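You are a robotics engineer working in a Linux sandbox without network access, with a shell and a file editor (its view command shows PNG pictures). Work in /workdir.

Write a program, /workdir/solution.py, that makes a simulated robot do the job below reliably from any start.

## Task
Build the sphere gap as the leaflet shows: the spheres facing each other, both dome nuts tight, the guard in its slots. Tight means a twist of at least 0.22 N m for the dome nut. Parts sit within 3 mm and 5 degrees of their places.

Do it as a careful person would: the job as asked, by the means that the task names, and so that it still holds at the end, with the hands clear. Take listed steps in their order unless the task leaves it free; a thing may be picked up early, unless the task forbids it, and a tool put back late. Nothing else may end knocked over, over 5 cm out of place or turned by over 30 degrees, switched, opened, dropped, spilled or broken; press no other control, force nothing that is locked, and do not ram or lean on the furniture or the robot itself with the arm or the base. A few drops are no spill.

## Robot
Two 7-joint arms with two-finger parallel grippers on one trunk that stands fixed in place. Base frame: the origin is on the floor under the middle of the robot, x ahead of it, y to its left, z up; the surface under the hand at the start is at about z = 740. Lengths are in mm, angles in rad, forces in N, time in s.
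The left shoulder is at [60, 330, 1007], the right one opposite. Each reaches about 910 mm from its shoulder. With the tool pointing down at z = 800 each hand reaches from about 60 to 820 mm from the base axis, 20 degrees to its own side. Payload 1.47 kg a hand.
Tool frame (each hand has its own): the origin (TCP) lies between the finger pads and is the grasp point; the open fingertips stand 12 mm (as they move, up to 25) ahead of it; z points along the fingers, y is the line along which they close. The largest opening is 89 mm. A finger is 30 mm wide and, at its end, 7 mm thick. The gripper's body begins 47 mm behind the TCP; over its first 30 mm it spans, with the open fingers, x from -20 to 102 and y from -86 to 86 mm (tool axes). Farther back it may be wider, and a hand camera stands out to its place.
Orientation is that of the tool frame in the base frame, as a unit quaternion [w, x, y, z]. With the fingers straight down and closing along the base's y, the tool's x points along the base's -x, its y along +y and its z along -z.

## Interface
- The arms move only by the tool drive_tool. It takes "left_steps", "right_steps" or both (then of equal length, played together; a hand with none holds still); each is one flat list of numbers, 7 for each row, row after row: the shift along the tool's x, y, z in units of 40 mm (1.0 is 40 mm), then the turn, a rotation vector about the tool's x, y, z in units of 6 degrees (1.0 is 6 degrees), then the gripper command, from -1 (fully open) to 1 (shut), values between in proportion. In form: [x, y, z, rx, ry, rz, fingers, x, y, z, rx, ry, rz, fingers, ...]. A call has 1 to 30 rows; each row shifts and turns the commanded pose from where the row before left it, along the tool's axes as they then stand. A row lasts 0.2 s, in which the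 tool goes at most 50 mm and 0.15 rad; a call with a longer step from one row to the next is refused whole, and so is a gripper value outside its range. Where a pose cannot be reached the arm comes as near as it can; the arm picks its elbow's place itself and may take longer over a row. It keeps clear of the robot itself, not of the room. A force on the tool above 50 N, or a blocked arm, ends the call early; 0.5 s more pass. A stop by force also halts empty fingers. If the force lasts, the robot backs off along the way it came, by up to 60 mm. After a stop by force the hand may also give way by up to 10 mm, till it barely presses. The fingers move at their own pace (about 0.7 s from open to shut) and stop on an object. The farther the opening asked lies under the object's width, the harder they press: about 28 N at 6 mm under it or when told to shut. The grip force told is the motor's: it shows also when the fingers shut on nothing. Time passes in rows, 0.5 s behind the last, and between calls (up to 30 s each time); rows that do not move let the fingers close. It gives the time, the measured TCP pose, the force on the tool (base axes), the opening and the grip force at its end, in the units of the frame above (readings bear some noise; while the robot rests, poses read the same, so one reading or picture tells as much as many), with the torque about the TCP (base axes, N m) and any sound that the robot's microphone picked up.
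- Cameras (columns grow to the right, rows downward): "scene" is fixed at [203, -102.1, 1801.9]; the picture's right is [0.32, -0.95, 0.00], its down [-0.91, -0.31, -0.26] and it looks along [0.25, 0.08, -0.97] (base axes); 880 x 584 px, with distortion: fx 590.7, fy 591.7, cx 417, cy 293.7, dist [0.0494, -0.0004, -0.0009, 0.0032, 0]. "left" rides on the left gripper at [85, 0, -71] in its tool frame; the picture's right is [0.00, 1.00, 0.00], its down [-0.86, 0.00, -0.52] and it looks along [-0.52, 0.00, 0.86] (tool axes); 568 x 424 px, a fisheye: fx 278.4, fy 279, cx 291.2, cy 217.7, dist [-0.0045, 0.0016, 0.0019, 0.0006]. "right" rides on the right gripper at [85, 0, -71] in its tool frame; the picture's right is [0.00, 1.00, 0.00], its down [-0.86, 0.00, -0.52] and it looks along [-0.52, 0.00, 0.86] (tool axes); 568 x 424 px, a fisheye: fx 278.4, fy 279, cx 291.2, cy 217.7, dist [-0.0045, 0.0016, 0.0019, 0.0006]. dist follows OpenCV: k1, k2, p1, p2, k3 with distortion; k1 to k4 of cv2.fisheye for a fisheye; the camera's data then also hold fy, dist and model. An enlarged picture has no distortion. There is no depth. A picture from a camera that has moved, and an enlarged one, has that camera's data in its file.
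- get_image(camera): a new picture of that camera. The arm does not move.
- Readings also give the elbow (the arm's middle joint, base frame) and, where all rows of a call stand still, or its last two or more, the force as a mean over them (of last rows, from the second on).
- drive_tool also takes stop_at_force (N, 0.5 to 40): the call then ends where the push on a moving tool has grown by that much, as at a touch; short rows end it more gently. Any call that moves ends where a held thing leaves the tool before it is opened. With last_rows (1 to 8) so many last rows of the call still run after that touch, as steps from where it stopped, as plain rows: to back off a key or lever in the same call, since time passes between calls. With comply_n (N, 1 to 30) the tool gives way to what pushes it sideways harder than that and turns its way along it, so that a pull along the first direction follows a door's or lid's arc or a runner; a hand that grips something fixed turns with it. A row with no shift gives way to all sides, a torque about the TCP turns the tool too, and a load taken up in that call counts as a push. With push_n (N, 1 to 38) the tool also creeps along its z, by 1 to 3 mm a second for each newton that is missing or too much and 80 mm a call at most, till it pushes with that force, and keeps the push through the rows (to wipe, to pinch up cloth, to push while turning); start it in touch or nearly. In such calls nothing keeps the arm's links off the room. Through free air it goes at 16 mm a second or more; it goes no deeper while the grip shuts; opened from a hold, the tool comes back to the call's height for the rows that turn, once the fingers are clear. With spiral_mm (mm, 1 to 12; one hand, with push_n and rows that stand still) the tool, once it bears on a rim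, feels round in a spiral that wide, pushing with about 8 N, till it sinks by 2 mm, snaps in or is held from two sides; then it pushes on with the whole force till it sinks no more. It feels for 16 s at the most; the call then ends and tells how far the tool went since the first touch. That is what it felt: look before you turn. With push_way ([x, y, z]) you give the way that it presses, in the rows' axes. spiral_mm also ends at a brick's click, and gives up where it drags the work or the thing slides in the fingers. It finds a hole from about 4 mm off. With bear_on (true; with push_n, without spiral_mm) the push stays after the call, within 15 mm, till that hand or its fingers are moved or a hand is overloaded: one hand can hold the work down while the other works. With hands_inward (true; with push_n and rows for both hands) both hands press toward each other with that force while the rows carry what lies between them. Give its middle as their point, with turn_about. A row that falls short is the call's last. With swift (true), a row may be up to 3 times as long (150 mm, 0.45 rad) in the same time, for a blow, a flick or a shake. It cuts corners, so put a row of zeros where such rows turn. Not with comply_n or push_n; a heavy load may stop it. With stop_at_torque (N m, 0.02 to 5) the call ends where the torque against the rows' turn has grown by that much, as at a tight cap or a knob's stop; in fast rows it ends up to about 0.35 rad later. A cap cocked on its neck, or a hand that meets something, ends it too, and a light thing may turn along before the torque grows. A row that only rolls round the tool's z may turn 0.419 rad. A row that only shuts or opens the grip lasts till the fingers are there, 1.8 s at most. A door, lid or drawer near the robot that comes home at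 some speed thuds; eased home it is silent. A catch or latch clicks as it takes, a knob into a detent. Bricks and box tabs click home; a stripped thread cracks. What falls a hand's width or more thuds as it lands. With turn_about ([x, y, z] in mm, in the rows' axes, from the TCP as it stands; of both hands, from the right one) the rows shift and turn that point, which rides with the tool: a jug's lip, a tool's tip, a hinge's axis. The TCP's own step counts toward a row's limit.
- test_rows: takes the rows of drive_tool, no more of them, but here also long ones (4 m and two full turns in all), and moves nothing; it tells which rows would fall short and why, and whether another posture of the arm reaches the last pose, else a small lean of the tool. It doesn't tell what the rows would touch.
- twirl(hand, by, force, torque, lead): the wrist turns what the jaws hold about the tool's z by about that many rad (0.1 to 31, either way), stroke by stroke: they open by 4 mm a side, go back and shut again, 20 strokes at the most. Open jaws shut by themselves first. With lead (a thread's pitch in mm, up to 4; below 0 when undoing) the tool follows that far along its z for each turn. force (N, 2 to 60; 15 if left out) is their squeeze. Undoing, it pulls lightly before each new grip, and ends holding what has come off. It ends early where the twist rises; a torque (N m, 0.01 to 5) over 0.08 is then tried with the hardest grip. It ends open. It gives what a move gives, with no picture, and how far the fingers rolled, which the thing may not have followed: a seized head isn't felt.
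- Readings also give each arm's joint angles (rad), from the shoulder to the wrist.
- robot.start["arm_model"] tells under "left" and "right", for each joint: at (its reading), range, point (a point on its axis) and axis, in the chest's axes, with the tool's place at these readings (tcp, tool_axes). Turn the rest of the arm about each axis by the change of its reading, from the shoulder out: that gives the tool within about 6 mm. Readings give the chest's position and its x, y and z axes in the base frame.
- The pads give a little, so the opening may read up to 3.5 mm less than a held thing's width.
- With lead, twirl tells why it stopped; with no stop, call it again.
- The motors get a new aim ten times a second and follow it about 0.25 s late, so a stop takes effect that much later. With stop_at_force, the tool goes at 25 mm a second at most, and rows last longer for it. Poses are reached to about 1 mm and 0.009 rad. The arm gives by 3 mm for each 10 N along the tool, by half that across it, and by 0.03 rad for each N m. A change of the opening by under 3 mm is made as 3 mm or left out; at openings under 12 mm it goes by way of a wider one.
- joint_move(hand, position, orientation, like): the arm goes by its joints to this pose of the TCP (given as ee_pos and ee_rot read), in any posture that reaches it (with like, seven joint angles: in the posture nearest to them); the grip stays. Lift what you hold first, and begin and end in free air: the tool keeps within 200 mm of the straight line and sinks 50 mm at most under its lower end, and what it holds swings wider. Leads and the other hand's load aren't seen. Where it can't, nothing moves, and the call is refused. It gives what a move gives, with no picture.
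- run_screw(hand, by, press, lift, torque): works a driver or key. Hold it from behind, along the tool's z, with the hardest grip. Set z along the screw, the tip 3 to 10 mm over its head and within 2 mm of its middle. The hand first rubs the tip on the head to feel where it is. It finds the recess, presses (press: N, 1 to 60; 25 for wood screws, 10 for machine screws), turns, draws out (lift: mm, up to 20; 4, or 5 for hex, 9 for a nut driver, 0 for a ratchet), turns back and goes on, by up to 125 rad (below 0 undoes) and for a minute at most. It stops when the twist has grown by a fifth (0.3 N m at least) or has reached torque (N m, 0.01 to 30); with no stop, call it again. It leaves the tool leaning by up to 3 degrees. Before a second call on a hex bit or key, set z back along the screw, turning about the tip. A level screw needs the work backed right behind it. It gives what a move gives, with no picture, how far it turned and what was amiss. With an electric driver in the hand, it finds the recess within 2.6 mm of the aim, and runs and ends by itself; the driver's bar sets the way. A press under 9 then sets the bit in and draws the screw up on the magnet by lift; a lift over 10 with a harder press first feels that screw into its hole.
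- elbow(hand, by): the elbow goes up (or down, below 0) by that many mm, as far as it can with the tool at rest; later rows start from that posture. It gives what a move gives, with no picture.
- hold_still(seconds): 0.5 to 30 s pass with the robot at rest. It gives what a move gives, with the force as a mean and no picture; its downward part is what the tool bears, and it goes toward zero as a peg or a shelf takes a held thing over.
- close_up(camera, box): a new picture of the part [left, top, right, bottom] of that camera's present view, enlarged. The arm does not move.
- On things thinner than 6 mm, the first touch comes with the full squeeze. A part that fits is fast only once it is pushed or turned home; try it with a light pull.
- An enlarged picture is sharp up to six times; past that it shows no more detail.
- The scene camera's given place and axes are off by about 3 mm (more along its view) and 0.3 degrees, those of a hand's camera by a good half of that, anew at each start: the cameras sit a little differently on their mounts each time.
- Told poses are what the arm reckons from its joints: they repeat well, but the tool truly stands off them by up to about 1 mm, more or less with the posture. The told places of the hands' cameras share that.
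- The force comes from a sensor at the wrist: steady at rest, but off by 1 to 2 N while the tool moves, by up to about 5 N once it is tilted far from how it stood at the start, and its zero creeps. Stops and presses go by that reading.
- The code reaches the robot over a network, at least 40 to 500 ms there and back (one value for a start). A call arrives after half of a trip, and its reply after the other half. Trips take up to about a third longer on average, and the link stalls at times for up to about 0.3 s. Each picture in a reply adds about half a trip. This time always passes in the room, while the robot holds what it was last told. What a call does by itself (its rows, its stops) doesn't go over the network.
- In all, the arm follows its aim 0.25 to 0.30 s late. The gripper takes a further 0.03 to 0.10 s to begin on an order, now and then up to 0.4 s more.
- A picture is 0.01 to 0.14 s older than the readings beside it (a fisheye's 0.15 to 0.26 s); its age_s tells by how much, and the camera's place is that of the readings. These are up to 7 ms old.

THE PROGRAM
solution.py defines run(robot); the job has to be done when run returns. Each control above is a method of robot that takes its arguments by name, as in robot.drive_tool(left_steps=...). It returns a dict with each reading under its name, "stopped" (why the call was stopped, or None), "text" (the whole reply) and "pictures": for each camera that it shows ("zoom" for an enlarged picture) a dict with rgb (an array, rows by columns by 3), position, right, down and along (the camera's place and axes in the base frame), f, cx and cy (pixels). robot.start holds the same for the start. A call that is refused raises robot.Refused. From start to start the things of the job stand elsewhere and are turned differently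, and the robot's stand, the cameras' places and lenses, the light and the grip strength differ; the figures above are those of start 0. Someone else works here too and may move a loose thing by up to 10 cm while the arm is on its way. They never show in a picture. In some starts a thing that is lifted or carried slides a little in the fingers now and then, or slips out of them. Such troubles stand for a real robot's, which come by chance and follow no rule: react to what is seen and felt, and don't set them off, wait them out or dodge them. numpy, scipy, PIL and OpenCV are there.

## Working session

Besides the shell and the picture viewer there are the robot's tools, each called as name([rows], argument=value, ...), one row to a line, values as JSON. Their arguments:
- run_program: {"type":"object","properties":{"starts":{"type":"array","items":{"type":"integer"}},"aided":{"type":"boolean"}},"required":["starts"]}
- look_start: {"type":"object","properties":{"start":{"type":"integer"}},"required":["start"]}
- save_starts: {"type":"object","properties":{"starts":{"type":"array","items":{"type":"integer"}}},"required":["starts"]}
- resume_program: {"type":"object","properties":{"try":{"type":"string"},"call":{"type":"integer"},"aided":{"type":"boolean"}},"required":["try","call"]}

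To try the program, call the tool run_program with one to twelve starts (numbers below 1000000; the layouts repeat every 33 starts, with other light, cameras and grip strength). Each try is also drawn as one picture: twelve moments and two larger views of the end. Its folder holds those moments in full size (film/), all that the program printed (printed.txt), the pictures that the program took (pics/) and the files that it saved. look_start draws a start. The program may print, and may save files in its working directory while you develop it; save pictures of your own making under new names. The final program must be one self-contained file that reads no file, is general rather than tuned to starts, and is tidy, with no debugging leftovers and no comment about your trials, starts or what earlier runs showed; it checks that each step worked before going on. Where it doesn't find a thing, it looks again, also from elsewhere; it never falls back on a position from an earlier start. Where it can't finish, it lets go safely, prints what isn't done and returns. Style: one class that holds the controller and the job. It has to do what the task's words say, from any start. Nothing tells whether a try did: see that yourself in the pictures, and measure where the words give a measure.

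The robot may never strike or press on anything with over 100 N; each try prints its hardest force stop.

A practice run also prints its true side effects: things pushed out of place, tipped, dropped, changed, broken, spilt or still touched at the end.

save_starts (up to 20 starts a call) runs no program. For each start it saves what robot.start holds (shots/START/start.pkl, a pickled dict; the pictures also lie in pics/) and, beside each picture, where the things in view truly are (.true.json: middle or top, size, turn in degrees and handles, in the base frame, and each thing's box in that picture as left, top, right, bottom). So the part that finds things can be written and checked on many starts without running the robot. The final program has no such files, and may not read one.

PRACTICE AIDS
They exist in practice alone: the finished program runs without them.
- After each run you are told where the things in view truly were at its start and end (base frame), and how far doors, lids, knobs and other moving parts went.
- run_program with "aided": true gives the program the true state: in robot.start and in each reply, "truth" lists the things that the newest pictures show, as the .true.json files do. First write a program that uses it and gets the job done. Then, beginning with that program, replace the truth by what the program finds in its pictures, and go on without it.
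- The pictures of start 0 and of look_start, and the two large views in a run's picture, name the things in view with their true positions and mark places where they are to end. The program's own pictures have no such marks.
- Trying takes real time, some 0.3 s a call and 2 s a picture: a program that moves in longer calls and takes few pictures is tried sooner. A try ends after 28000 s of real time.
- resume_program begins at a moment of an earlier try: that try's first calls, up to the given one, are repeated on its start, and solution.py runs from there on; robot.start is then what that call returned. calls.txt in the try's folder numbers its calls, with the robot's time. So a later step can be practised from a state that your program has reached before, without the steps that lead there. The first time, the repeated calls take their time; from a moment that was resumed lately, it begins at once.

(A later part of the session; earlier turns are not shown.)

```bash
cd /workdir && cat dev/f_job.py
```

```text
# ---------------------------------------------------------------- the robot and its job

# Tours of the hands over the bench: ahead of the base's middle, aside of it, and the hand's yaw.
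SURVEY = ((-110, 170, 15), (-60, 190, 100), (50, 160, 185), (-20, 260, 275))
WIDER_SURVEY = ((-60, 240, 40), (10, 290, 125), (70, 260, 180), (-60, 210, 255))
REST_POSTURE = (0.9, -0.65, -0.65, 2.2, -0.4, 1.55, 2.3)
FIRM_TWIST, LEAST_TWIST, PITCH, NUT_TURNS, STROKE = 0.33, 0.26, 1.5, 3, 255
ATTEMPTS, IDLE_ATTEMPTS, ENOUGH_EDGES = 16, 4, 0.28


class SphereGapBuilder:
    """Drives the robot through the job. A step that goes wrong raises RuntimeError, upon which
    the hands are freed, the bench is looked at anew and the work goes on from what is found."""

    def __init__(self, robot):
        self.robot, self.state = robot, dict(robot.start)
        chest = pose(self.state["chest position"])
        chest[:3, :3] = np.transpose(self.state["chest axes"])
        self.arms = {}
        for hand in HANDS:
            model = self.state["arm_model"][hand]
            tool = pose(model["tcp"])
            tool[:3, :3] = np.transpose(model["tool_axes"])
            self.arms[hand] = Record(points=np.array(model["point"]), axes=unit(np.array(model["axis"])), chest=chest,
                                     zero=np.array(model["at"]), range=np.array(model["range"]), tool=tool)
        self.opening = dict.fromkeys(HANDS, FULL_OPENING)
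        self.mounts, self.lenses = {}, {}
        self.base, self.things, self.views = None, [], []
        self.load, self.care, self.tried = None, 1.0, []

    # ------------------------------------------------------------ controller

    def call(self, name, **arguments):
        try:
            reply = getattr(self.robot, name)(**arguments)
        except self.robot.Refused as refusal:
            raise RuntimeError(f"{name} was refused: {refusal}") from refusal
        self.state.update(reply)
        return reply

    def tool(self, hand):
        w, x, y, z = self.state[hand + "_ee_rot"]
        return pose(self.state[hand + "_ee_pos"], Rotation.from_quat([x, y, z, w]).as_rotvec())

    def joints(self, hand):
        return np.array(self.state[hand + "_joint angles"])

    def width(self, hand):
        return float(self.state[hand + "_gripper_width"])

    def flat(self, hand, rows):
        """Rows of shifts (mm) and turns (degrees) as the robot takes them."""
        fingers = np.full(len(rows), 1 - 2 * self.opening[hand] / FULL_OPENING)
        return np.c_[np.array(rows) / (40, 40, 40, 6, 6, 6), fingers].ravel().tolist()

    def in_reach(self, hand, legs):
        """Asks the robot whether a hand can go these legs from where it is."""
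        path = [way.path[round(quarter * (len(way.path) - 1) / 4)] for way in legs for quarter in range(1, 5)]
        try:
            reply = self.robot.test_rows(**{hand + "_steps": self.flat(hand, rows_along(np.array([self.tool(hand), *path])))})
        except self.robot.Refused:
            return False
        return "fall short" not in reply["text"]

    def drive(self, rows, **options):
        """Plays rows for each hand. Gives why they were stopped."""
        for first in range(0, max(map(len, rows.values())), 30):
            chunk = {hand + "_steps": self.flat(hand, steps[first:first + 30]) for hand, steps in rows.items()}
            stopped = self.call("drive_tool", **chunk, **options)["stopped"]
            if stopped:
                return stopped
        return None

    def glide(self, goals, step=45.0, turn=8.0, **options):
        """Moves hands straight to their goals, by at most step mm and turn degrees a row."""
        def rows(hand, count):
            return rows_along(between(self.tool(hand), goals[hand], np.linspace(0, 1, count + 1), laps[hand]))

        laps = {hand: getattr(leg(self.arms[hand], self.joints(hand), self.tool(hand), goal), "laps", 0)
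                for hand, goal in goals.items()}
        needed = max((length(rows(hand, 40).reshape(-1, 2, 3)) / (step, turn)).max() for hand in goals)
        return self.drive({hand: rows(hand, 1 + int(40 * needed)) for hand in goals}, **options)

    def move(self, hand, goal, step=45.0, turn=8.0, exact=False, **options):
        """A move through free air; nothing may stop it."""
        for _ in range(3 if exact else 1):
            miss = inverse(self.tool(hand)) @ goal
            if length(miss[:3, 3]) < 0.2 and length(turn_of(miss)) < 0.003:
                return
            stopped = self.glide({hand: goal}, step, turn, **options)
            if stopped:
                raise RuntimeError(f"the {hand} hand was stopped: {stopped}")
        if length(self.tool(hand)[:3, 3] - goal[:3, 3]) > 8:
            raise RuntimeError(f"the {hand} hand fell short of its goal")

    def travel(self, hand, legs):
        for way in legs:
            self.move(hand, way.end)

    def unwind(self, hand):
        """Takes a resting arm back to its usual posture, from which the elbow strays with the moves."""
        if np.abs(self.joints(hand) - REST_POSTURE).max() > 0.6:
            with suppress(RuntimeError):
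                self.call("joint_move", hand=hand, position=self.state[hand + "_ee_pos"],
                          orientation=self.state[hand + "_ee_rot"], like=list(REST_POSTURE))

    def set_fingers(self, hand, opening):
        self.opening[hand] = min(opening, FULL_OPENING)
        self.drive({hand: np.zeros((2, 6))})

    def look(self, hand, point=None, radius=0.0):
        """A view from a hand's camera: the whole one, or enlarged round a point if that is in it."""
        if point is None:
            picture = self.call("get_image", camera=hand)["pictures"][hand]
        else:
            lens = self.lenses[hand]
            lens.camera = self.tool(hand) @ lens.offset
            middle = pixels(lens, point[None])[0]
            half = max(40.0, lens.focus[0] * np.arctan(radius / length(point - lens.camera[:3, 3])))
            box = np.clip([middle - half, middle + half], 0, lens.size).astype(int)
            if np.ptp(box, axis=0).min() < half:
                return None
            picture = self.call("close_up", camera=hand, box=box.ravel().tolist())["pictures"]["zoom"]
        view = make_view(picture, self.tool(hand), self.width(hand))
        view.camera, view.side = view.told @ self.mounts.get(hand, np.eye(4)), hand
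        view.screens = [self.hand_body(other) for other in HANDS if other != hand]
        if point is None:
            self.lenses[hand] = Record(focus=view.focus, centre=view.centre, lens=view.lens,
                                       size=view.valid.shape[::-1], offset=inverse(view.tool) @ view.told)
        return view

    # ------------------------------------------------------------ knowing the bench

    def hand_body(self, hand):
        """A hand as a thing that hides others and has to be kept clear of."""
        return thing("hand", self.tool(hand), True, Record(opaque=packed(hand_pieces(self.width(hand))), cloud=HAND.cloud))

    def others(self, *left_out):
        return [item for item in self.things if not any(item is one for one in left_out)]

    def scene(self, hand, *left_out):
        return scenery(self.others(*left_out) + [thing("next bench", self.base.frame, True)]
                       + [self.hand_body(other) for other in HANDS if other != hand], self.care)

    def tour(self, middle, stations, zoom=False):
        """Takes both hands through poses round a middle. Gives the whole and the enlarged views."""
        wide, close = [], []
        for number, station in enumerate(stations):
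            self.glide({hand: resting_pose(hand, middle, self.arms[hand], *station) for hand in HANDS})
            wide += [self.look(hand) for hand in HANDS]
            if zoom and number % 2 == 0:
                close += [self.look(hand, middle + 20 * UP, 135) for hand in HANDS]
        return wide, [view for view in close if view]

    def find_base(self):
        """Finds the base, and from it how the cameras sit. Gives the views of the tour round it."""
        places, middle = grid(np.arange(300, 760, 16), np.arange(-320, 321, 16)), np.array([510.0, 0.0, TABLE])
        views, _ = self.tour(middle, ((-110, 200, 20),))
        for stations in (((-30, 170, 60),), SURVEY[1:]):
            views += self.tour(middle, stations)[0]
            frames = candidates("base", places, painted(views, middle), 3)
            if likeness(SHAPES["base"], frames[:1], views)[0] > 0.4:
                break
        middle = frames[0, :3, 3]
        views, close = self.tour(middle, SURVEY, zoom=True)
        frames = candidates("base", places, painted(views, middle), 3)
        if likeness(SHAPES["base"], frames[:1], views)[0] < 0.35:
            raise RuntimeError("the base is not to be found")
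        frame = fitted(SHAPES["base"], frames[0], views, (), 6, (8, 8, 0.1, 1e-3, 1e-3, 0.1))[0]
        frame = frame @ spin("z", 180 * (frame[1, 0] < 0))
        found = []
        for hand in HANDS:
            mine = [[view for view in group if view.side == hand] for group in (views, close)]
            self.mounts[hand], seen = camera_mount(frame, *mine)
            found.append(inverse(frame) @ seen)
            for view in mine[0]:
                view.camera = view.told @ self.mounts[hand]
        shift, turn = np.mean([(off[:3, 3], turn_of(off)) for off in found], 0)
        frame = frame @ pose(shift, turn)
        self.base = thing("base", pose((*frame[:2, 3], TABLE), turn_of(frame) * UP), True)
        return views

    def survey(self, stations):
        """Looks at the whole bench from all round and finds each thing on it."""
        views = self.tour(self.base.frame[:3, 3], stations)[0] if self.base else self.find_base()
        self.glide({hand: resting_pose(hand, self.base.frame[:3, 3], self.arms[hand]) for hand in HANDS})
        for hand in HANDS:
            self.unwind(hand)
        self.things = things_in(painted(views, self.base.frame[:3, 3]), self.base, self.things)
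        for view in views:
            view.paints = view.steps = None
        self.views = views
        for part in [item for item in self.things if not item.fixed]:
            for seat in open_seats(part.kind, self.base, self.things):
                if sits(part, seat.frame, 3):
                    self.check_seated(part, seat)
            if not part.fixed and part.kind != "electrode" and tilt_of(part.frame[:3, 2]) > 8:
                part.views = self.close_ups(part, HANDS)
                part.frame = studied(part, views, self.others(part))

    def glance(self):
        """Makes sure that the loose parts still are where they were."""
        views = [self.look(hand) for hand in HANDS]
        for part in [item for item in self.things if not item.fixed]:
            if not self.shows(part, views, 3) and not self.shows(part, self.close_ups(part, HANDS), 3):
                raise RuntimeError(f"a {part.kind} has moved")

    def shows(self, part, views, reach):
        slack = (1, 1, 1, 0.01, 0.01, 0.01)
        return fitted(part.shape, part.frame, views, self.others(part), reach, slack, pose(middle_of(part)))[1] > ENOUGH_EDGES

    def close_ups(self, part, hands):
        views = [self.look(hand, middle_of(part), length(part.shape.half) + 14) for hand in hands]
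        return [view for view in views if view]

    def views_against(self, bearer, part):
        """Both hands' views of a part, each set right by the bearer that it shows too."""
        views = []
        point = (middle_of(part) + part.frame[:3, 3]) / 2
        for eye in HANDS:
            view = self.look(eye, point, max(55.0, length(part.shape.half) + 10))
            if view:
                seen, met = fitted(bearer.shape, bearer.frame, [view], self.others(bearer), 4,
                                   (2, 2, 0.2, 1e-3, 1e-3, 1e-3), pose(point))
                if met > ENOUGH_EDGES:
                    shift = bearer.frame @ inverse(seen)
                    view.camera, view.tool = shift @ view.camera, shift @ view.tool
                    views.append(view)
        return views

    # ------------------------------------------------------------ choosing the next move

    def plan(self, part, places, seating, *ignored):
        """The best way for either hand to take a part to one of the places, or None."""
        options = []
        for hand, arm in self.arms.items():
            mine = [place for place in places if self.on_side(hand, place.frame[:3, 3])]
            if not mine or not self.on_side(hand, middle_of(part)):
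                continue
            scene, best = self.scene(hand, part, *ignored), np.inf
            across = max(-HANDS[hand] * (middle_of(part) - self.base.frame[:3, 3])[1], 0) / 100
            grips = picks(part, scene, seating, tilt_of(mine[0].frame[:3, 2]))
            for grip in [grip for grip in grips if within_reach(arm, part.frame @ grip.tool)][:40]:
                grip.cost += 2.5 * sum(close_by(part.frame @ grip.tool, tool) for tool in self.tried)
                for option in set_downs(arm, part, grip, mine, scene, 24 if grip.cost < best else 3):
                    best = min(best, grip.cost + option.cost)
                    options.append(Record(hand=hand, part=part, grip=grip, option=option, scene=scene, seating=seating,
                                          cost=grip.cost + option.cost + across))
        fetched = {}
        for plan in sorted(options, key=lambda plan: plan.cost)[:120]:
            arm, key = self.arms[plan.hand], id(plan.grip)
            if key not in fetched:
                fetched[key] = fetching(arm, self.joints(plan.hand), self.tool(plan.hand), part, plan.grip,
                                        plan.scene, self.scene(plan.hand, *ignored))
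            plan.legs = fetched[key]
            onward = plan.legs and carrying(arm, plan.legs[-1].joints, part, plan.grip, plan.option, plan.scene)
            if onward and self.in_reach(plan.hand, plan.legs + onward):
                return plan
        return None

    def on_side(self, hand, point):
        return HANDS[hand] * (point - self.base.frame[:3, 3])[1] > -225

    def plan_aside(self, part, onward=lambda: True, lean=None):
        """A plan to rest a part on a free spot, such that the onward plan can then be made."""
        places, kept = parking(part, self.base, self.things, lean), part.frame
        for _ in range(10):
            plan = self.plan(part, places, False)
            if plan is None:
                break
            part.frame = plan.option.frame
            fits, part.frame = onward(), kept
            if fits:
                return plan
            places = [place for place in places
                      if length((place.frame - plan.option.frame)[:3] @ (0, 0, 100, 1)) > 75]
        return None

    def plan_righting(self, part):
        """A plan to stand a fallen part up, at once or by way of a better spot to lie on.
        A nut may be let go with a lean, from which it rights itself."""
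< truncated lines 284-316 >
...             if other is part or self.plan(part, places, True, other):
                    yield self.plan_aside(other, partial(self.plan, part, places, True))
        for part in fallen:
            for other in sorted(loose, key=lambda other: nearness(other, [part]))[:3]:
                if other is not part:
                    yield self.plan_aside(other, partial(self.plan_righting, part))

    def next_plan(self, kind):
        """What to move next in order to get a part of this kind into its seat."""
        places = open_seats(kind, self.base, self.things)
        loose = sorted((item for item in self.things if places and not item.fixed), key=lambda item: nearness(item, places))
        for planner, self.care in product((self.plan_rescue, self.plan_progress), (1.0, 0.4)):
            for plan in filter(None, planner(kind, places, loose)):
                return plan
        raise RuntimeError(f"no {kind} can be brought to its seat")

    # ------------------------------------------------------------ handling

    def confirm(self, hand, part, reach):
        """Looks at a part from close by. Gives how far it was from where it was thought to be."""
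        fresh, before = self.close_ups(part, [hand]), part.frame
        part.views = part.views[-2:] + fresh
        if part.kind == "nut" and fresh and reach > 5:
            part.frame = way_up(part, fresh[0], self.others(part))
        lean = 0.003 if tilt_of(part.frame[:3, 2]) < 1 else 0.04
        rise = 0.1 if lean < 0.01 and part.frame[2, 3] < TABLE + 1 else 2.0
        part.frame, _ = fitted(part.shape, part.frame, part.views + self.views * (len(part.views) < 2),
                               self.others(part), reach, (3, 3, rise, lean, lean, 0.1), pose(middle_of(part)))
        settle(part)
        if not self.shows(part, fresh, 2):
            raise RuntimeError(f"the {part.kind} is not where it was")
        return length(carry(part.frame, part.shape.cloud) - carry(before, part.shape.cloud)).max()

    def pick(self, plan):
        """Takes hold of the plan's part. Gives False if a close look calls for a new plan."""
        hand, part, grip = plan.hand, plan.part, plan.grip
        self.opening[hand] = grip.opening
        self.travel(hand, plan.legs[:-1])
        if self.confirm(hand, part, 6) > 6:
            return False
        goal = part.frame @ grip.tool
        self.tried.append(goal)
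        self.move(hand, backed(goal, 45), 20)
        self.move(hand, goal, 5, stop_at_force=6)
        self.confirm(hand, part, 4)
        self.move(hand, part.frame @ grip.tool, 5, exact=True)
        self.set_fingers(hand, 0)
        if not -4 < self.width(hand) - grip.width < 2.5:
            self.set_fingers(hand, grip.opening)
            raise RuntimeError(f"the fingers did not close on the {part.kind}")
        part.views = []
        self.load = Record(hand=hand, part=part, grip=Record(**{**vars(grip), "tool": inverse(part.frame) @ self.tool(hand)}))
        return True

    def carry_to(self, option):
        """Lifts the load and takes it over its place."""
        hand, part, grip = self.load.hand, self.load.part, self.load.grip
        part.frame = self.tool(hand) @ inverse(grip.tool)
        legs = carrying(self.arms[hand], self.joints(hand), part, grip, option, self.scene(hand, part))
        if not legs:
            raise RuntimeError(f"there is no way for the {part.kind}")
        self.move(hand, legs[0].end, 15)
        self.move(hand, legs[1].end, 25, 6)

    def sight_load(self, bearer):
        """Measures how the load sits in the fingers, against the bearer if there is one."""
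        hand, part, grip = self.load.hand, self.load.part, self.load.grip
        part.frame, tool = self.tool(hand) @ inverse(grip.tool), self.tool(hand)
        if abs(self.width(hand) - grip.width) > 5:
            raise RuntimeError(f"the {part.kind} has left the fingers")
        views = self.views_against(bearer, part) if bearer else self.close_ups(part, HANDS)
        pivot = tool @ pose(UP * (tip_lead(grip.width) - grip.depth))
        slack = (1.5, 1.5, 2, 0.003, 0.01, 0.003) if part.kind == "nut" else (4, 1.5, 4, 0.01, 0.15, 0.01)
        for chosen in (views, [view for view in views if view.side == hand]):
            frame, met = max((fitted(part.shape, raised(part.frame, -slid), chosen, self.others(part), 7, slack, pivot)
                              for slid in (0, 5, 10)), key=lambda trial: trial[1])
            if met > ENOUGH_EDGES:
                break
        else:
            raise RuntimeError(f"the {part.kind} is not to be made out in the fingers")
        change = length(carry(frame, part.shape.cloud) - carry(part.frame, part.shape.cloud)).max()
        part.frame, grip.tool = frame, inverse(frame) @ tool
        return change

    def lower(self, frame, height, force):
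        """Lowers the load from a height over a pose till it bears. Gives how far above it is then."""
        hand, part, grip = self.load.hand, self.load.part, self.load.grip
        goal = frame @ grip.tool
        self.move(hand, raised(goal, height), 5, 4, exact=True, stop_at_force=10)
        self.glide({hand: raised(goal, -7)}, 1.5, stop_at_force=force)
        part.frame = self.tool(hand) @ inverse(grip.tool)
        return self.tool(hand)[2, 3] - goal[2, 3]

    def insert(self, option):
        """Puts the load into its seat, feeling round if it catches on the rim."""
        hand, part, grip = self.load.hand, self.load.part, self.load.grip
        entry, bearer = ENTRY[part.kind], option.place.bearer
        self.sight_load(bearer)
        over = option.frame @ grip.tool
        self.move(hand, raised(over, max(self.tool(hand)[2, 3] - over[2, 3], entry + 10)), 12, 4)
        shifts = [(0, 0)] * 2 + [(size * np.cos(way), size * np.sin(way)) for size, count in ((1.0, 4), (2.0, 8))
                                 for way in np.arange(count) * 2 * np.pi / count]
        for number, shift in enumerate(shifts):
            self.move(hand, raised(option.frame @ grip.tool, entry + 6), 12, 4, exact=True)
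            if number in (0, 1, 6):
                self.sight_load(bearer)
            if self.lower(pose((*shift, 0)) @ option.frame, entry + 4, 5 if part.kind == "electrode" else 7) < 2.2:
                return
            self.move(hand, raised(self.tool(hand), entry + 6 - (part.frame[2, 3] - option.frame[2, 3])), 8)
        raise RuntimeError(f"the {part.kind} does not go into its seat")

    def put_down(self, option):
        self.sight_load(None)
        if self.lower(option.frame, 10, 3) > 6:
            raise RuntimeError(f"the {self.load.part.kind} does not get down to the table")

    def let_go(self):
        hand, self.load = self.load.hand, None
        self.set_fingers(hand, self.width(hand) + 12)
        self.move(hand, backed(self.tool(hand), HOVER), 15)

    def withdraw(self, hand):
        """Takes an empty hand to its place of rest."""
        tool, rest = self.tool(hand), resting_pose(hand, self.base.frame[:3, 3], self.arms[hand])
        legs = route(self.arms[hand], self.joints(hand), tool, rest, [(hand_solids(self.opening[hand], FULL_OPENING), np.eye(4))],
                     self.scene(hand), height=TRAVEL_HEIGHT)
        self.glide({hand: legs[0].end if legs else raised(tool, max(TRAVEL_HEIGHT - tool[2, 3], 0))})
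        self.opening[hand] = FULL_OPENING
        self.move(hand, rest)
        self.unwind(hand)

    def check_seated(self, part, seat):
        """Measures a part against its bearer, and notes whether it sits in its seat."""
        lean = 0.003 if part.kind == "nut" else 0.03
        part.frame, met = fitted(part.shape, part.frame, self.views_against(seat.bearer, part), self.others(part),
                                 5, (2, 2, 2, lean, lean, 0.05), pose(middle_of(part)))
        part.fixed = met > ENOUGH_EDGES and sits(part, seat.frame, 1.6 if part.kind == "nut" else 1)
        return part.fixed

    def carry_out(self, plan):
        hand, part = plan.hand, plan.part
        if not self.pick(plan):
            return self.withdraw(hand)
        self.carry_to(plan.option)
        if plan.seating:
            self.insert(plan.option)
            self.let_go()
            if not self.check_seated(part, plan.option.place):
                raise RuntimeError(f"the {part.kind} is not in its seat")
        else:
            self.put_down(plan.option)
            self.let_go()
            settle(part)
            part.views = self.close_ups(part, HANDS)
            self.confirm(hand, part, 8)
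        return self.withdraw(hand)

    # ------------------------------------------------------------ tightening

    def twist(self, hand):
        """The torque with which the hand tightens."""
        return float(self.state[hand + "_wrist_torque"][2])

    def roll(self, hand, degrees, step, lead=0.0, **options):
        count = 1 + int(0.999 * abs(degrees) / step)
        return self.drive({hand: [(0, 0, lead * degrees / count / 360, 0, 0, degrees / count)] * count}, **options)

    def grip_nut(self, hand, nut, yaw, height):
        """Rolls the open hand back to a yaw, with its fingertips that high over the nut's seat, and grips."""
        self.roll(hand, -((yaw - np.degrees(lean_and_yaw(self.tool(hand))[1]) + 20) % 360 - 20), 22)
        self.move(hand, over_nut(nut, yaw, height), 5, stop_at_force=8)
        self.move(hand, over_nut(nut, yaw, height), 5, stop_at_force=8)
        free = self.twist(hand)
        self.set_fingers(hand, 0)
        if abs(self.width(hand) - NUT_WIDTH) > 4:
            self.set_fingers(hand, NUT_OPENING)
            raise RuntimeError("the fingers did not close on the nut")
        return free

    def tighten(self, nut):
        """Runs a nut down its stud, stroke by stroke above the electrode, then pulls it tight
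        in a deeper grip with the fingers at both sides of the electrode."""
        hand = "left" if (nut.frame[:3, 3] - self.base.frame[:3, 3])[1] > 0 else "right"
        arm, self.opening[hand] = self.arms[hand], NUT_OPENING
        way = nut.frame[:3, 3] - carry(arm.chest, arm.points[:1])[0]
        first = np.degrees(np.arctan2(way[1], way[0])) + 315
        across = first - 30 - (first - 30 - np.degrees(np.arctan2(*self.base.frame[1::-1, 0]))) % 180
        legs = route(arm, self.joints(hand), self.tool(hand), over_nut(nut, first - 110, 50),
                     [(hand_solids(NUT_WIDTH, FULL_OPENING), np.eye(4))], self.scene(hand), height=TRAVEL_HEIGHT)
        if not legs:
            raise RuntimeError("there is no way to the nut")
        self.travel(hand, legs)
        views = self.close_ups(nut, [hand])
        self.move(hand, over_nut(nut, first, 40))
        nut.frame, met = fitted(nut.shape, nut.frame, views + self.close_ups(nut, [hand]), self.others(nut),
                                4, (2, 2, 2, 0.003, 0.003, 0.003))
        if met < ENOUGH_EDGES:
            raise RuntimeError("the nut is not on its stud")
        for stroke in range(8):
            self.grip_nut(hand, nut, first, 9)
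            bears = self.roll(hand, STROKE, 12 if stroke < NUT_TURNS * 360 // STROKE else 4, PITCH, stop_at_torque=0.1)
            self.set_fingers(hand, NUT_OPENING)
            if bears:
                self.move(hand, over_nut(nut, across + 15, 10))
                nut.tight = self.pull_tight(hand, self.grip_nut(hand, nut, across + 15, 4))
                self.set_fingers(hand, NUT_OPENING)
                self.move(hand, backed(self.tool(hand), HOVER if nut.tight else 8), 15)
            if nut.tight:
                return self.withdraw(hand)
        raise RuntimeError("the nut does not come tight")

    def pull_tight(self, hand, free):
        """Turns on by small steps till the twist is firm, then eases the post back in its socket."""
        most = 0.0
        for _ in range(20):
            self.roll(hand, 1.5, 1.5, PITCH)
            most = max(most, self.twist(hand) - free)
            if most > FIRM_TWIST:
                break
        for _ in range(4):
            self.roll(hand, -1, 1)
            if self.twist(hand) - free < 0.03:
                break
        self.roll(hand, -1.5, 1.5)
        return most > LEAST_TWIST

    # ------------------------------------------------------------ the job

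    def still_to_do(self):
        """The first step that is not done, or None."""
        for kind, count in STEPS.items():
            seated = [part for part in self.things if part.kind == kind and part.fixed]
            if kind == "nut" and not all(nut.tight for nut in seated):
                return "tighten"
            if len(seated) < count:
                return kind
        return None

    def work(self):
        """Does the steps that are left, in their order."""
        for number in range(24):
            step = self.still_to_do()
            if step is None:
                return
            if number:
                self.glance()
            if step == "tighten":
                self.tighten(next(part for part in self.things if part.kind == "nut" and part.fixed and not part.tight))
            else:
                self.carry_out(self.next_plan(step))

    def free_hands(self):
        """After a mishap: sets down what is still held and takes both hands out of the way."""
        if self.load and abs(self.width(self.load.hand) - self.load.grip.width) < 5:
            hand, part, grip = self.load.hand, self.load.part, self.load.grip
            part.frame, scene = self.tool(hand) @ inverse(grip.tool), self.scene(hand, part)
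            with suppress(RuntimeError):
                for option in set_downs(self.arms[hand], part, grip, parking(part, self.base, self.things), scene, 90, 30):
                    if carrying(self.arms[hand], self.joints(hand), part, grip, option, scene):
                        self.carry_to(option)
                        break
            with suppress(RuntimeError):
                self.glide({hand: raised(self.tool(hand), TABLE - self.tool(hand)[2, 3])}, 3, stop_at_force=3)
        if self.load:
            with suppress(RuntimeError):
                self.let_go()
        for hand in 2 * list(HANDS) if self.base else ():
            with suppress(RuntimeError):
                self.withdraw(hand)

    def build(self):
        idle = 0
        for _ in range(ATTEMPTS):
            grips = len(self.tried)
            try:
                self.survey(WIDER_SURVEY if idle % 2 else SURVEY)
                self.work()
            except RuntimeError as trouble:
                print(f"Trouble: {trouble}.")
                self.free_hands()
            idle = idle + 1 if len(self.tried) == grips else 0
            if idle == IDLE_ATTEMPTS or not self.still_to_do():
                break
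        left = self.still_to_do()
        print(f"Not finished: the step '{left}' and those after it are not done." if left else "The sphere gap is built.")


def run(robot):
    SphereGapBuilder(robot).build()
```

```bash
cd /workdir && sed -n 278,320p dev/f_job.py; cat dev/hooks.py; cat dev/build.py 2>/dev/null || cat build.py
```

```text
                      if length((place.frame - plan.option.frame)[:3] @ (0, 0, 100, 1)) > 75]
        return None

    def plan_righting(self, part):
        """A plan to stand a fallen part up, at once or by way of a better spot to lie on.
        A nut may be let go with a lean, from which it rights itself."""
        def at_once():
            return self.plan_aside(part) or part.kind == "nut" and self.plan_aside(part, lean=30)

        return at_once() or self.plan_aside(part, at_once, 80 if part.kind == "nut" else 90)

    def gets_stranded(self, part):
        """Whether the parts that go in before it would leave no good grip on a part."""
        built = [item for item in self.things if item.fixed and item.kind == "post"]
        for kind in ("post", "electrode", "nut"):
            built += [thing(kind, seat.frame, True) for seat in open_seats(kind, self.base, built)]
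        scene = scenery(built)
        if any(gaps(part.shape.solids, raised(part.frame, lift), scene)[:-1].min() < 5 for lift in range(0, 150, 8)):
            return True
        scene = scenery(built + [item for item in self.things if item.kind not in STEPS])
        return min([grip.cost for grip in picks(part, scene, True, 90 * (part.kind == "electrode"))], default=np.inf) > 7

    def plan_rescue(self, kind, places, loose):
        """Before the posts go in: a plan to clear away a part that they would hem in."""
        for part in loose:
            if kind == "post" != part.kind and nearness(part, places) < 100 and self.gets_stranded(part):
                yield self.plan_aside(part)

    def plan_progress(self, kind, places, loose):
        """Plans to seat a part or else to stand it up, to make room round it or to grip it anew."""
        wanted = [part for part in loose if part.kind == kind]
        fallen = [part for part in wanted if kind != "electrode" and tilt_of(part.frame[:3, 2]) > 20]
        for part in wanted:
            yield self.plan(part, places, True)
        for part in fallen:
            yield self.plan_righting(part)
        for part in wanted:
            for other in sorted(loose, key=lambda other: nearness(other, places + [part]))[:4]:
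                if other is part or self.plan(part, places, True, other):
                    yield self.plan_aside(other, partial(self.plan, part, places, True))
        for part in fallen:
            for other in sorted(loose, key=lambda other: nearness(other, [part]))[:3]:
                if other is not part:
import time, pickle, traceback
np.set_printoptions(precision=1, suppress=True, linewidth=200)
G = Record(job=None, n=0, t0=time.time(), calls=0, fits=[])
def log(*a):
    with open('log.txt', 'a') as f:
        print('%4d %4.0f %4.0f' % (G.calls, G.job.state.get('t', 0) if G.job else 0, time.time() - G.t0), *a, file=f)
def brief(item):
    return '%s%s%s t%.0f y%.0f' % (item.kind, '#' if item.fixed and item.kind in STEPS else '', middle_of(item), tilt_of(item.frame[:3, 2]),
        np.degrees(np.arctan2(*item.frame[1::-1, 2 if tilt_of(item.frame[:3, 2]) > 45 else 0])))
def overlay(view, items, size=420):
    s = size / max(view.rgb.shape)
    im = cv2.resize(np.ascontiguousarray(view.rgb), None, fx=s, fy=s, interpolation=cv2.INTER_AREA)
    for model, F, others, col in items:
        for p in (pixels(view, outline(model, F, view, others).places) + 0.5) * s - 0.5:
            cv2.circle(im, (int(p[0] * 16), int(p[1] * 16)), 10, col, -1, cv2.LINE_AA, 4)
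    out = np.zeros((size, size, 3), np.uint8); out[:im.shape[0], :im.shape[1]] = im[:size, :size]
    return out
def save(tag, ims):
    if ims:
        G.n += 1; cv2.imwrite('ov%03d_%s.jpg' % (G.n, tag), np.hstack(ims)[:, :, ::-1]); return 'ov%03d' % G.n
_fitted = fitted
def fitted(model, frame, views, others=(), *a, **k):
    F, met = _fitted(model, frame, views, others, *a, **k)
    G.fits = G.fits[-5:] + [(model, frame, F, met, views, others)]
    return F, met
def show_fit(tag, i=-1):
    if len(G.fits) < -i: return ''
    model, F0, F, met, views, others = G.fits[i]
    d = carry(F, model.middle[None])[0] - carry(F0, model.middle[None])[0]
    return '%s d%s r%s met %.2f n%d' % (save(tag, [overlay(v, [(model, F, others, (0, 255, 0))]) for v in views if v.lens is None][-3:]), d, np.degrees(turn_of(F @ inverse(F0))), met, len(views))
def wrap(name, after=None, before=None):
    plain = getattr(SphereGapBuilder, name)
    def hooked(self, *a, **k):
        G.job = self
        if before: before(self, *a, **k)
        try:
            r = plain(self, *a, **k)
        except RuntimeError as e:
            if after and not getattr(e, 'seen', 0):
                e.seen = 1; log('TROUBLE in', name, e, show_fit('trouble'))
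            raise
        if after: after(self, r, *a, **k)
        return r
    setattr(SphereGapBuilder, name, hooked)
def a_call(s, r, name, **k):
    G.calls += 1
    if r.get('stopped') and not ('stop_at_force' in k or 'stop_at_torque' in k): log('STOP', name, r['stopped'])
    for t in r.get('truth') or ():
        k = NAMES.get(t['name'])
        if k:
            G.truth = [o for o in G.truth if not (o['k'] == k and length(o['c'] - t['centre']) < 3)] + [dict(k=k, c=np.array(t['centre'], float), yaw=t['yaw'], tilt=t.get('tilt', 0), n=G.calls)]
NAMES = {'electrode post': 'post', 'sphere electrode': 'electrode', 'dome nut': 'nut', 'spark guard': 'guard', 'electrode holder': 'holder'}
G.truth = []
def err(item, since=3):
    T = [t for t in G.truth if t['k'] == item.kind and t['n'] > G.calls - since]
    if not T: return ''
    t = min(T, key=lambda t: length(t['c'] - middle_of(item)) - 0.01 * t['n'])
    return 'ERR%s true t%.0f y%.0f' % (middle_of(item) - t['c'], t['tilt'], t['yaw'])
def in_hand(s):
    h, p = s.load.hand, s.load.part
    T = [t for t in G.truth if t['k'] == p.kind and t['n'] > G.calls - 6]
    if not T: return ''
    t = min(T, key=lambda t: length(t['c'] - middle_of(p)) - 0.5 * t['n'])
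    return 'inhand true %s est %s' % (carry(inverse(s.tool(h)), t['c'][None])[0], carry(inverse(s.load.grip.tool), p.shape.middle[None])[0])
wrap('call', a_call)
def a_survey(s, r, st):
    log('survey', '; '.join(brief(t) + (' ' + err(t, 25)[:-9] if G.truth else '') for t in s.things))
    V = s.views[-8:]; items = [(t.shape, t.frame, (), (0, 255, 0)) for t in s.things]
    G.n += 1; cv2.imwrite('ov%03d_survey.jpg' % G.n, np.vstack([np.hstack([overlay(v, items, 568)[:424] for v in V[i:i + 2]]) for i in (0, 4)])[:, :, ::-1])
wrap('survey', a_survey)
wrap('find_base', lambda s, r: log('base', s.base.frame[:3, 3], {h: (m[:3, 3], np.degrees(turn_of(m)).round(2).tolist()) for h, m in s.mounts.items()}))
def a_plan(s, p, kind):
    T, U = p.part.frame @ p.grip.tool, p.option.frame @ p.grip.tool
    log('PLAN', 'seat' if p.seating else 'PARK', p.hand, brief(p.part), '->', p.option.frame[:3, 3], 'cost %.1f care %.1f w%.0f open %.0f depth %.0f' % (p.cost, s.care, p.grip.width, p.grip.opening, p.grip.depth),
        'tilt %.0f/%.0f yaw %.0f/%.0f' % (tilt_of(-T[:3, 2]), tilt_of(-U[:3, 2]), np.degrees(lean_and_yaw(T)[1]), np.degrees(lean_and_yaw(U)[1])))
wrap('next_plan', a_plan)
wrap('confirm', lambda s, r, *a: log(' confirm %.1f' % r, show_fit('confirm', -2), 'fresh %.2f' % G.fits[-1][3], err(a[1])))
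wrap('pick', lambda s, r, p: log(' pick', r, 'width', s.width(p.hand), s.state[p.hand + '_force'], in_hand(s) if r else ''))
wrap('carry_to', lambda s, r, o: None)
wrap('sight_load', lambda s, r, b: log(' sight %.1f' % r, show_fit('load'), 'w', s.width(s.load.hand), err(s.load.part), in_hand(s)))
wrap('lower', lambda s, r, *a: log(' lower %.1f' % r, s.state[s.load.hand + '_force'], str(s.state['stopped'])[:18]))
wrap('insert', lambda s, r, o: None)
wrap('put_down', lambda s, r, o: None)
wrap('let_go', lambda s, r: None)
wrap('withdraw', lambda s, r, h: None)
wrap('unwind', lambda s, r, h: length(s.joints(h) - G.q) > 0.05 and log(' unwound', h, G.q, s.joints(h)), lambda s, h: setattr(G, 'q', s.joints(h)))
wrap('check_seated', lambda s, r, p, pl: log(' seated', brief(p), show_fit('seated'), err(p)))
wrap('roll', lambda s, r, h, d, *a, **k: log('  roll %.1f' % d, 'yaw %.1f z %.1f' % (np.degrees(lean_and_yaw(s.tool(h))[1]), s.tool(h)[2, 3]), 'w', s.width(h), s.state[h + '_force'], s.state[h + '_wrist_torque'], str(r)[:18]))
wrap('tighten', lambda s, r, n: log(' tightened', n.tight))
wrap('shows', lambda s, r, p, v, reach: reach == 3 and (G.glance.append('%s%s%.2f' % (p.kind[0], '' if v and v[0].lens else 'z', G.fits[-1][3]))))
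G.glance = []
wrap('glance', lambda s, r: log(' glance', *G.glance), lambda s: G.glance.clear())
wrap('in_reach', lambda s, r, *a: r or log(' unreachable'))
wrap('free_hands', lambda s, r: None)
def run(robot):
    robot.start.setdefault('arm_model', ARM_MODEL)
    try:
        SphereGapBuilder(robot).build()
    except Exception:
        log(traceback.format_exc()); raise
    log('END')
import glob,sys
src=''.join(open(f).read() for f in sorted(glob.glob('/workdir/dev/[a-z]_*.py')))
if 'final' in sys.argv:
    src=src.replace(', rgb=picture["rgb"])',')')
else:
    src+='\n'+open('/workdir/dev/xarm.py').read()+'\n'+open('/workdir/dev/hooks.py').read()
    for a in sys.argv[1:]: src+='\n'+open('/workdir/dev/'+a).read()
compile(src,'solution.py','exec'); open('/workdir/solution.py','w').write(src); print(len(src.splitlines()),'lines')
```

```bash
cd /workdir && cat dev/a_geom.py dev/b_model.py
```

```text
"""Builds the sphere gap: two posts, two electrodes, two dome nuts and the guard."""
from contextlib import suppress
from functools import lru_cache, partial
from itertools import product
from types import SimpleNamespace as Record

import cv2
import numpy as np
from scipy.spatial import cKDTree
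from scipy.spatial.transform import Rotation

TABLE = 740.0
HANDS = {"left": 1, "right": -1}
FULL_OPENING = 89.0
UP = np.array([0.0, 0.0, 1.0])
DOWNWARD = np.diag([-1.0, 1.0, -1.0, 1.0])


# ---------------------------------------------------------------- poses

def pose(place=(0, 0, 0), turn=(0, 0, 0)):
    """A 4 x 4 pose from a place and a rotation vector."""
    result = np.eye(4)
    result[:3, :3] = cv2.Rodrigues(np.array(turn, float))[0]
    result[:3, 3] = place
    return result


def poses(places, turns):
    """Many poses at once."""
    places, turns = np.broadcast_arrays(np.array(places, float), np.array(turns, float))
    result = np.tile(np.eye(4), (len(places), 1, 1))
    result[:, :3, :3] = Rotation.from_rotvec(turns.copy()).as_matrix()
    result[:, :3, 3] = places
    return result


def spin(axis, degrees):
    return pose(turn=np.eye(3)["xyz".index(axis)] * np.radians(degrees))


def raised(frame, height):
    return pose(UP * height) @ frame


def inverse(frame):
    return np.linalg.inv(frame)


def carry(frame, points):
    """Points of a frame (or of many frames) in its parent's axes."""
    return points @ np.swapaxes(frame[..., :3, :3], -1, -2) + frame[..., None, :3, 3]


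def length(vectors):
    return np.linalg.norm(vectors, axis=-1)


def unit(vectors):
    return vectors / np.maximum(length(vectors), 1e-9)[..., None]


def turn_of(frame):
    return Rotation.from_matrix(frame[:3, :3]).as_rotvec()


def close_by(one, other, shift=20.0, degrees=20.0):
    miss = inverse(one) @ other
    return length(miss[:3, 3]) < shift and length(turn_of(miss)) < np.radians(degrees)


def wrapped(angle):
    return (angle + np.pi) % (2 * np.pi) - np.pi


def lean_and_yaw(tool):
    """Splits a tool's orientation into a turn about the vertical and a lean after it."""
    axis = np.cross(-UP, tool[:3, 2])
    lean = unit(axis) * np.arctan2(length(axis), -tool[2, 2])
    level = pose(turn=-lean) @ tool @ DOWNWARD
    return lean, np.arctan2(level[1, 0], level[0, 0])


def between(start, end, shares, laps=0):
    """Tool poses on the straight way from start to end, with whole extra laps of yaw."""
    (lean0, yaw0), (lean1, yaw1) = lean_and_yaw(start), lean_and_yaw(end)
    shares = np.asarray(shares, float)[:, None]
    yaws = yaw0 + shares * (wrapped(yaw1 - yaw0) + 2 * np.pi * laps)
    places = start[:3, 3] + shares * (end[:3, 3] - start[:3, 3])
    return poses(places, lean0 + shares * (lean1 - lean0)) @ poses((0, 0, 0), yaws * UP) @ DOWNWARD


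def rows_along(path):
    """The shifts (mm) and turns (degrees) in the tool's own axes that lead along a path."""
    steps = inverse(path[:-1]) @ path[1:]
    return np.c_[steps[:, :3, 3], Rotation.from_matrix(steps[:, :3, :3]).as_rotvec(degrees=True)]


# ---------------------------------------------------------------- the arm

def arm_state(arm, joints):
    """The tool's pose in the chest's axes and each joint's point and axis."""
    frame, points, axes = np.eye(4), [], []
    for point, axis, angle in zip(arm.points, arm.axes, joints - arm.zero):
        points.append(frame[:3, :3] @ point + frame[:3, 3])
        axes.append(frame[:3, :3] @ axis)
        step = pose(turn=axis * angle)
        step[:3, 3] = point - step[:3, :3] @ point
        frame = frame @ step
    return frame @ arm.tool, np.array(points), np.array(axes)


def follow(arm, joints, path):
    """The joint angles along a path of tool poses, and the least room left to a joint's end."""
    room = np.inf
    for target in inverse(arm.chest) @ path:
        for _ in range(8):
            tool, points, axes = arm_state(arm, joints)
            miss = np.r_[(target[:3, 3] - tool[:3, 3]) / 300, turn_of(target @ inverse(tool))]
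            if length(miss) < 0.01:
                break
            gain = np.c_[np.cross(axes, tool[:3, 3] - points) / 300, axes].T
            joints = joints + gain.T @ np.linalg.solve(gain @ gain.T + 0.003 * np.eye(6), miss)
        else:
            return joints, -np.inf
        room = min(room, (joints - arm.range[:, 0]).min(), (arm.range[:, 1] - joints).min())
    return joints, room


# ---------------------------------------------------------------- shapes

SIDES = unit(np.array([side for side in np.mgrid[-2:3, -2:3, -2:3].reshape(3, -1).T
                       if np.abs(side).max() == 2], np.float32))


def block(paint, x, y, z, role="solid"):
    """A box between the given limits. Roles: solid, clear (see-through), mark (only its rim
    shows) and bulk (takes room, shows no edge)."""
    limits = np.array([(-side, side) if np.isscalar(side) else side for side in (x, y, z)], float)
    return Record(paint=paint, role=role, middle=limits.mean(1), half=np.ptp(limits, axis=1) / 2,
                  round=np.zeros(3, bool))


def drum(paint, radius, z, x=0.0, y=0.0, role="solid"):
    piece = block(paint, (x - radius, x + radius), (y - radius, y + radius), z, role)
    piece.round[:2] = True
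    return piece


def ball(paint, radius, z):
    piece = drum(paint, radius, z)
    piece.round[:] = True
    return piece


def packed(pieces):
    return Record(**{key: np.array([getattr(piece, key) for piece in pieces]).reshape(-1, 3)
                     for key in ("middle", "half", "round")})


def distance(solids, points):
    """How far points lie outside a set of solids."""
    nearest = np.full(len(points), np.inf, np.float32)
    points = np.ascontiguousarray(points.T, np.float32)
    for middle, half, curved in zip(np.float32(solids.middle), np.float32(solids.half), solids.round):
        offsets = np.abs(points - middle[:, None])
        beyond = offsets - half[:, None]
        if curved[0]:
            beyond[curved] = -1e3
            beyond[0] = (np.sqrt(((offsets / half[:, None])[curved] ** 2).sum(0)) - 1) * half[0]
        nearest = np.minimum(nearest, np.sqrt((np.maximum(beyond, 0) ** 2).sum(0)) + np.minimum(beyond.max(0), 0))
    return nearest


def hidden(solids, points, eye, grow=-0.4):
    """Which points the solids hide from the eye."""
    half = np.maximum(solids.half + grow, 0.05)
    start = (points[:, None] - solids.middle) / half
    way = (eye - points)[:, None] / half + 1e-9
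    ends = np.stack([(-1 - start) / way, (1 - start) / way])
    near, far = ends.min(0).max(-1), ends.max(0).min(-1)
    a = (way * way * solids.round).sum(-1) + 1e-12
    b = (start * way * solids.round).sum(-1) / a
    root = b * b - ((start * start * solids.round).sum(-1) - 1) / a
    span = np.sqrt(np.maximum(root, 0))
    return ((np.maximum(near, np.maximum(-b - span, 0)) < np.minimum(far, np.minimum(span - b, 1)))
            & (root > 0)).any(1)


def subdivided(line, scale, spacing):
    steps = np.ceil(length(np.diff(line, axis=0) * scale) / spacing).astype(int)
    return np.concatenate([np.linspace(a, b, n, endpoint=False)
                           for a, b, n in zip(line, line[1:], steps)] + [line[-1:]])


def facets(piece, spacing):
    """A piece's surface as small facets (place, normal, area) and the edges between them
    (place, direction, the normals at both sides, length)."""
    if piece.round[0]:
        angles = np.linspace(0, 2 * np.pi, 4 * int(4 + piece.half[0] / 2) + 1)
        ring = np.c_[np.cos(angles), np.sin(angles)]
    else:
        corners = np.array([(1, 1), (-1, 1), (-1, -1), (1, -1), (1, 1)], float)
        ring = subdivided(corners, piece.half[:2], spacing)
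    if piece.round[2]:
        angles = np.linspace(0.01, np.pi - 0.01, 29)
        side = np.c_[np.sin(angles), -np.cos(angles)]
    else:
        corners = np.array([(0.01, -1), (1, -1), (1, 1), (0.01, 1)])
        side = subdivided(corners, (piece.half[:2].max(), piece.half[2]), spacing)
    grid = np.dstack([side[:, None, :1] * ring, np.tile(side[:, 1:], len(ring))])
    grid = grid * piece.half + piece.middle
    normals = np.cross(grid[:-1, 1:] - grid[1:, :-1], grid[1:, 1:] - grid[:-1, :-1])
    middles = (grid[:-1, :-1] + grid[1:, 1:] + grid[:-1, 1:] + grid[1:, :-1]) / 4
    faces = np.dstack([middles, unit(normals), length(normals) / 2]).reshape(-1, 7)
    normals = unit(normals)
    edges = np.concatenate([
        np.dstack([(a + b) / 2, unit(b - a), one, other, length(b - a)]).reshape(-1, 13)
        for a, b, one, other in (
            (grid[1:-1, :-1], grid[1:-1, 1:], normals[:-1], normals[1:]),
            (grid[:-1, :-1], grid[1:, :-1], np.roll(normals, 1, axis=1), normals))])
    return faces, edges[(edges[:, 6:9] * edges[:, 9:12]).sum(1) < 0.9999]


def seen_edges(model, eye):
    """The edges of a thing that face an eye in its frame, with the directions across them."""
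    rays = unit(eye - model.edges)
    facing = np.einsum("nsk,nk->ns", model.sides, rays) > 0
    rim = facing[:, 0] != facing[:, 1]
    index = np.flatnonzero(rim | (model.sharp & facing[:, 0]))
    index = index[~hidden(model.opaque, model.edges[index] + UP * 2.5 * model.through[index, None], eye)]
    outward, rays, sharp = model.sides[index].sum(1), rays[index], model.sharp[index]
    across = np.cross(np.where(sharp[:, None], model.along[index], np.cross(outward, rays)), rays)
    return Record(places=model.edges[index], rim=rim[index], index=index,
                  weights=model.weights[index] * np.where(sharp, length(across), 0.8),
                  across=unit(across) * np.where((across * outward).sum(1) < 0, -1, 1)[:, None])


def probes(model, faces, edges, spacing):
    """Places where each paint should show and, just outside the outline, where it should not,
    with the weight that each has from each side; and a sample of the edges seen from each side."""
    chance, paints = np.random.default_rng(0), np.unique(faces[:, 7])
    inner, outer = (np.concatenate([
        chance.choice(rows[rows[:, column] == paint], count // len(paints))
        for paint in paints]) for rows, column, count in ((faces, 7, 300), (edges, 13, 180)))
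    halo = outer[:, :3] + 2 * spacing * unit(outer[:, 6:9] + outer[:, 9:12])
    weights, rims = [], []
    for side in SIDES:
        seen = ~hidden(model.opaque, inner[:, :3] + 0.5 * inner[:, 3:6], 1e4 * side)
        clear = ~hidden(model.solids, halo - 1e3 * side, 1e4 * side, spacing / 2)
        weights.append(np.r_[seen * np.maximum(inner[:, 3:6] @ side, 0), -0.4 * clear])
        line = seen_edges(model, 1e4 * side)
        of_paint = edges[line.index, 13].astype(int)
        running = np.cumsum(line.weights / np.bincount(of_paint, line.weights)[of_paint] ** 0.7)
        chosen = np.searchsorted(running, running[-1] * np.arange(0.5, 80) / 80)
        rims.append(np.r_[line.places[chosen], (line.places + line.across)[chosen]])
    return Record(places=np.r_[inner[:, :3], halo].astype(np.float32), weights=np.float32(weights),
                  paints=np.r_[inner[:, 7], outer[:, 13]].astype(int), rims=np.float32(rims))


def shape(pieces, spacing=2.5):
    """A rigid thing: its solids, samples of its surface, its edges and probes of its looks."""
    solids = packed([piece for piece in pieces if piece.role != "mark"])
    opaque = packed([piece for piece in pieces if piece.role in ("solid", "bulk")])
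    faces, edges = [], []
    for number, piece in enumerate(pieces):
        skin, rims = facets(piece, spacing)
        paint = list(PAINTS).index(piece.paint)
        if piece.role == "mark":
            rims = rims[rims[:, 2] > piece.middle[2] + piece.half[2] - 1e-6]
            rims[:, 6:12] = np.r_[UP, UP]
        else:
            skin = skin[distance(solids, skin[:, :3] + 0.3 * skin[:, 3:6]) > 0]
            faces.append(np.c_[skin, np.full((len(skin), 2), (paint, number))])
            rims = rims[distance(solids, rims[:, :3] + 0.2 * (rims[:, 6:9] + rims[:, 9:12])) > 0.05]
        rims[:, 12] *= 0.5 if piece.role == "clear" else 1
        if piece.role != "bulk":
            edges.append(np.c_[rims, np.full((len(rims), 2), (paint, piece.role == "mark"))])
    faces, edges = np.concatenate(faces), np.concatenate(edges)
    cells = np.round(np.c_[faces[:, :3] / (1.4 * spacing), 0.6 * faces[:, 3:6]])
    faces = faces[np.unique(cells, axis=0, return_index=True)[1]]
    sharp = ((edges[:, 6:9] * edges[:, 9:12]).sum(1) < 0.5) | (edges[:, 14] > 0)
    low, high = faces[:, :3].min(0), faces[:, :3].max(0)
    model = Record(solids=solids, opaque=opaque, middle=(low + high) / 2, half=(high - low) / 2,
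                   skin=faces[:, :3], paints=faces[:, 7].astype(int), parts=faces[:, 8].astype(int),
                   edges=edges[:, :3], along=edges[:, 3:6], sides=edges[:, 6:12].reshape(-1, 2, 3),
                   weights=edges[:, 12], sharp=sharp, through=edges[:, 14] > 0)
    model.probes = probes(model, faces, edges, spacing)
    cloud = np.r_[model.edges[sharp], model.skin]
    model.cloud = cloud[np.unique(np.round(cloud / (1.7 * spacing)), axis=0, return_index=True)[1]]
    return model


# ---------------------------------------------------------------- the kit, in mm

# Beside the table's grey: lightness and its spread, the two tints, their spread along and across.
PAINTS = {
    "table": (0.0, 0.25, 0.0, 0.0, 0.025, 0.025),
    "brass": (0.0, 0.5, 0.33, 0.8, 0.3, 0.06),
    "yellow": (0.4, 0.25, 0.19, 0.33, 0.2, 0.04),
    "copper": (0.1, 0.45, 0.56, 0.41, 0.17, 0.04),
    "wood": (0.1, 0.3, 0.41, 0.47, 0.09, 0.025),
    "plate": (-0.35, 0.25, 0.45, 0.18, 0.13, 0.025),
    "glaze": (-0.2, 0.4, 0.3, 0.08, 0.16, 0.03),
    "steel": (0.35, 0.45, 0.06, 0.04, 0.05, 0.025),
    "black": (-0.55, 0.3, 0.06, 0.03, 0.04, 0.025),
    "paper": (0.35, 0.35, 0.1, 0.11, 0.03, 0.02),
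    "glass": (0.45, 0.22, -0.04, 0.015, 0.05, 0.03),
}
SOCKET_X, SOCKET_TOP, SLOT_Y, SLOT_TOP = 75.0, 33.2, 32.0, 23.0

SHAPES = {
    "base": shape(
        [block("plate", 120, 54, (0, 14))]
        + [piece for side in (1, -1) for piece in (
            drum("steel", 20, (14, SOCKET_TOP), side * SOCKET_X),
            block("black", side * SOCKET_X + np.array([-8.25, 8.25]), 8.25, (20, SOCKET_TOP), "mark"),
            block("steel", 45, side * SLOT_Y + np.array([-6.8, 6.8]), (14, SLOT_TOP)),
            drum("steel", 5.5, (14, 15.3), side * 109.5, 44),
            drum("steel", 5.5, (14, 15.3), side * 109.5, -44))]),
    "post": shape(
        [block("steel", 8, 8, (0, 18)), drum("steel", 18, (18, 27)),
         drum("glaze", 13, (27, 92.6), role="bulk"), block("brass", 26, 12, (92.6, 104.3)),
         drum("brass", 10, (104.3, 124), role="bulk")]
        + [drum("glaze", 18.8, (29.2 + 13 * shed, 30.4 + 13 * shed)) for shed in range(5)], 2),
    "electrode": shape(
        [drum("black", 11.8, (-60.8, -29)), drum("steel", 4.8, (-29, 27)),
         drum("steel", 7, (27, 32)), ball("copper", 19.85, (30.1, 69.8))], 2),
    "nut": shape([drum("brass", 16.7, (0.4, 13)), ball("brass", 16, (3.6, 23.8)),
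                  drum("brass", 12.7, (0, 1))], 2),
    "guard": shape(
        [block("glass", 40, 34, (141.6, 145.2), "clear"), drum("black", 10.7, (145.5, 167.6))]
        + [piece for side in (1, -1) for piece in (
            block("glass", 40, side * SLOT_Y + np.array([-2, 2]), (0, 141.6), "clear"),
            block("yellow", 40.2, side * SLOT_Y + np.array([-2.2, 2.2]), (20.9, 28)))], 3),
    "holder": shape(
        [block("wood", 55, 105, (0, 10))]
        + [piece for x in (32, -32) for piece in (
            drum("wood", 21, (10, 32), x, 70), drum("black", 11.5, (20, 32), x, 70, "mark"))]
        + [piece for y in (-74.5, -4.5) for piece in (
            block("wood", 26, (y - 12.5, y + 12.5), (10, 32)),
            block("wood", 12.5, (y - 12.5, y - 6.5), (32, 40)),
            block("wood", 12.5, (y + 6.5, y + 12.5), (32, 40)))], 3),
    "leaflet": shape([block("paper", 210, (0, 3), (0, 304))], 6),
    "next bench": shape([block("table", (-640, -372), (-300, 220), (0, 110))], 12),
    "open fingers": shape(
        [piece for side in (1, -1) for piece in (
            block("black", 14.6, side * 48.5 + np.array([-4.0, 4.0]), (-25, 11.1)),
            block("black", 15, side * 48.5 + np.array([-4.5, 4.5]), (-26, -16), "bulk"))], 1.5),
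}
```

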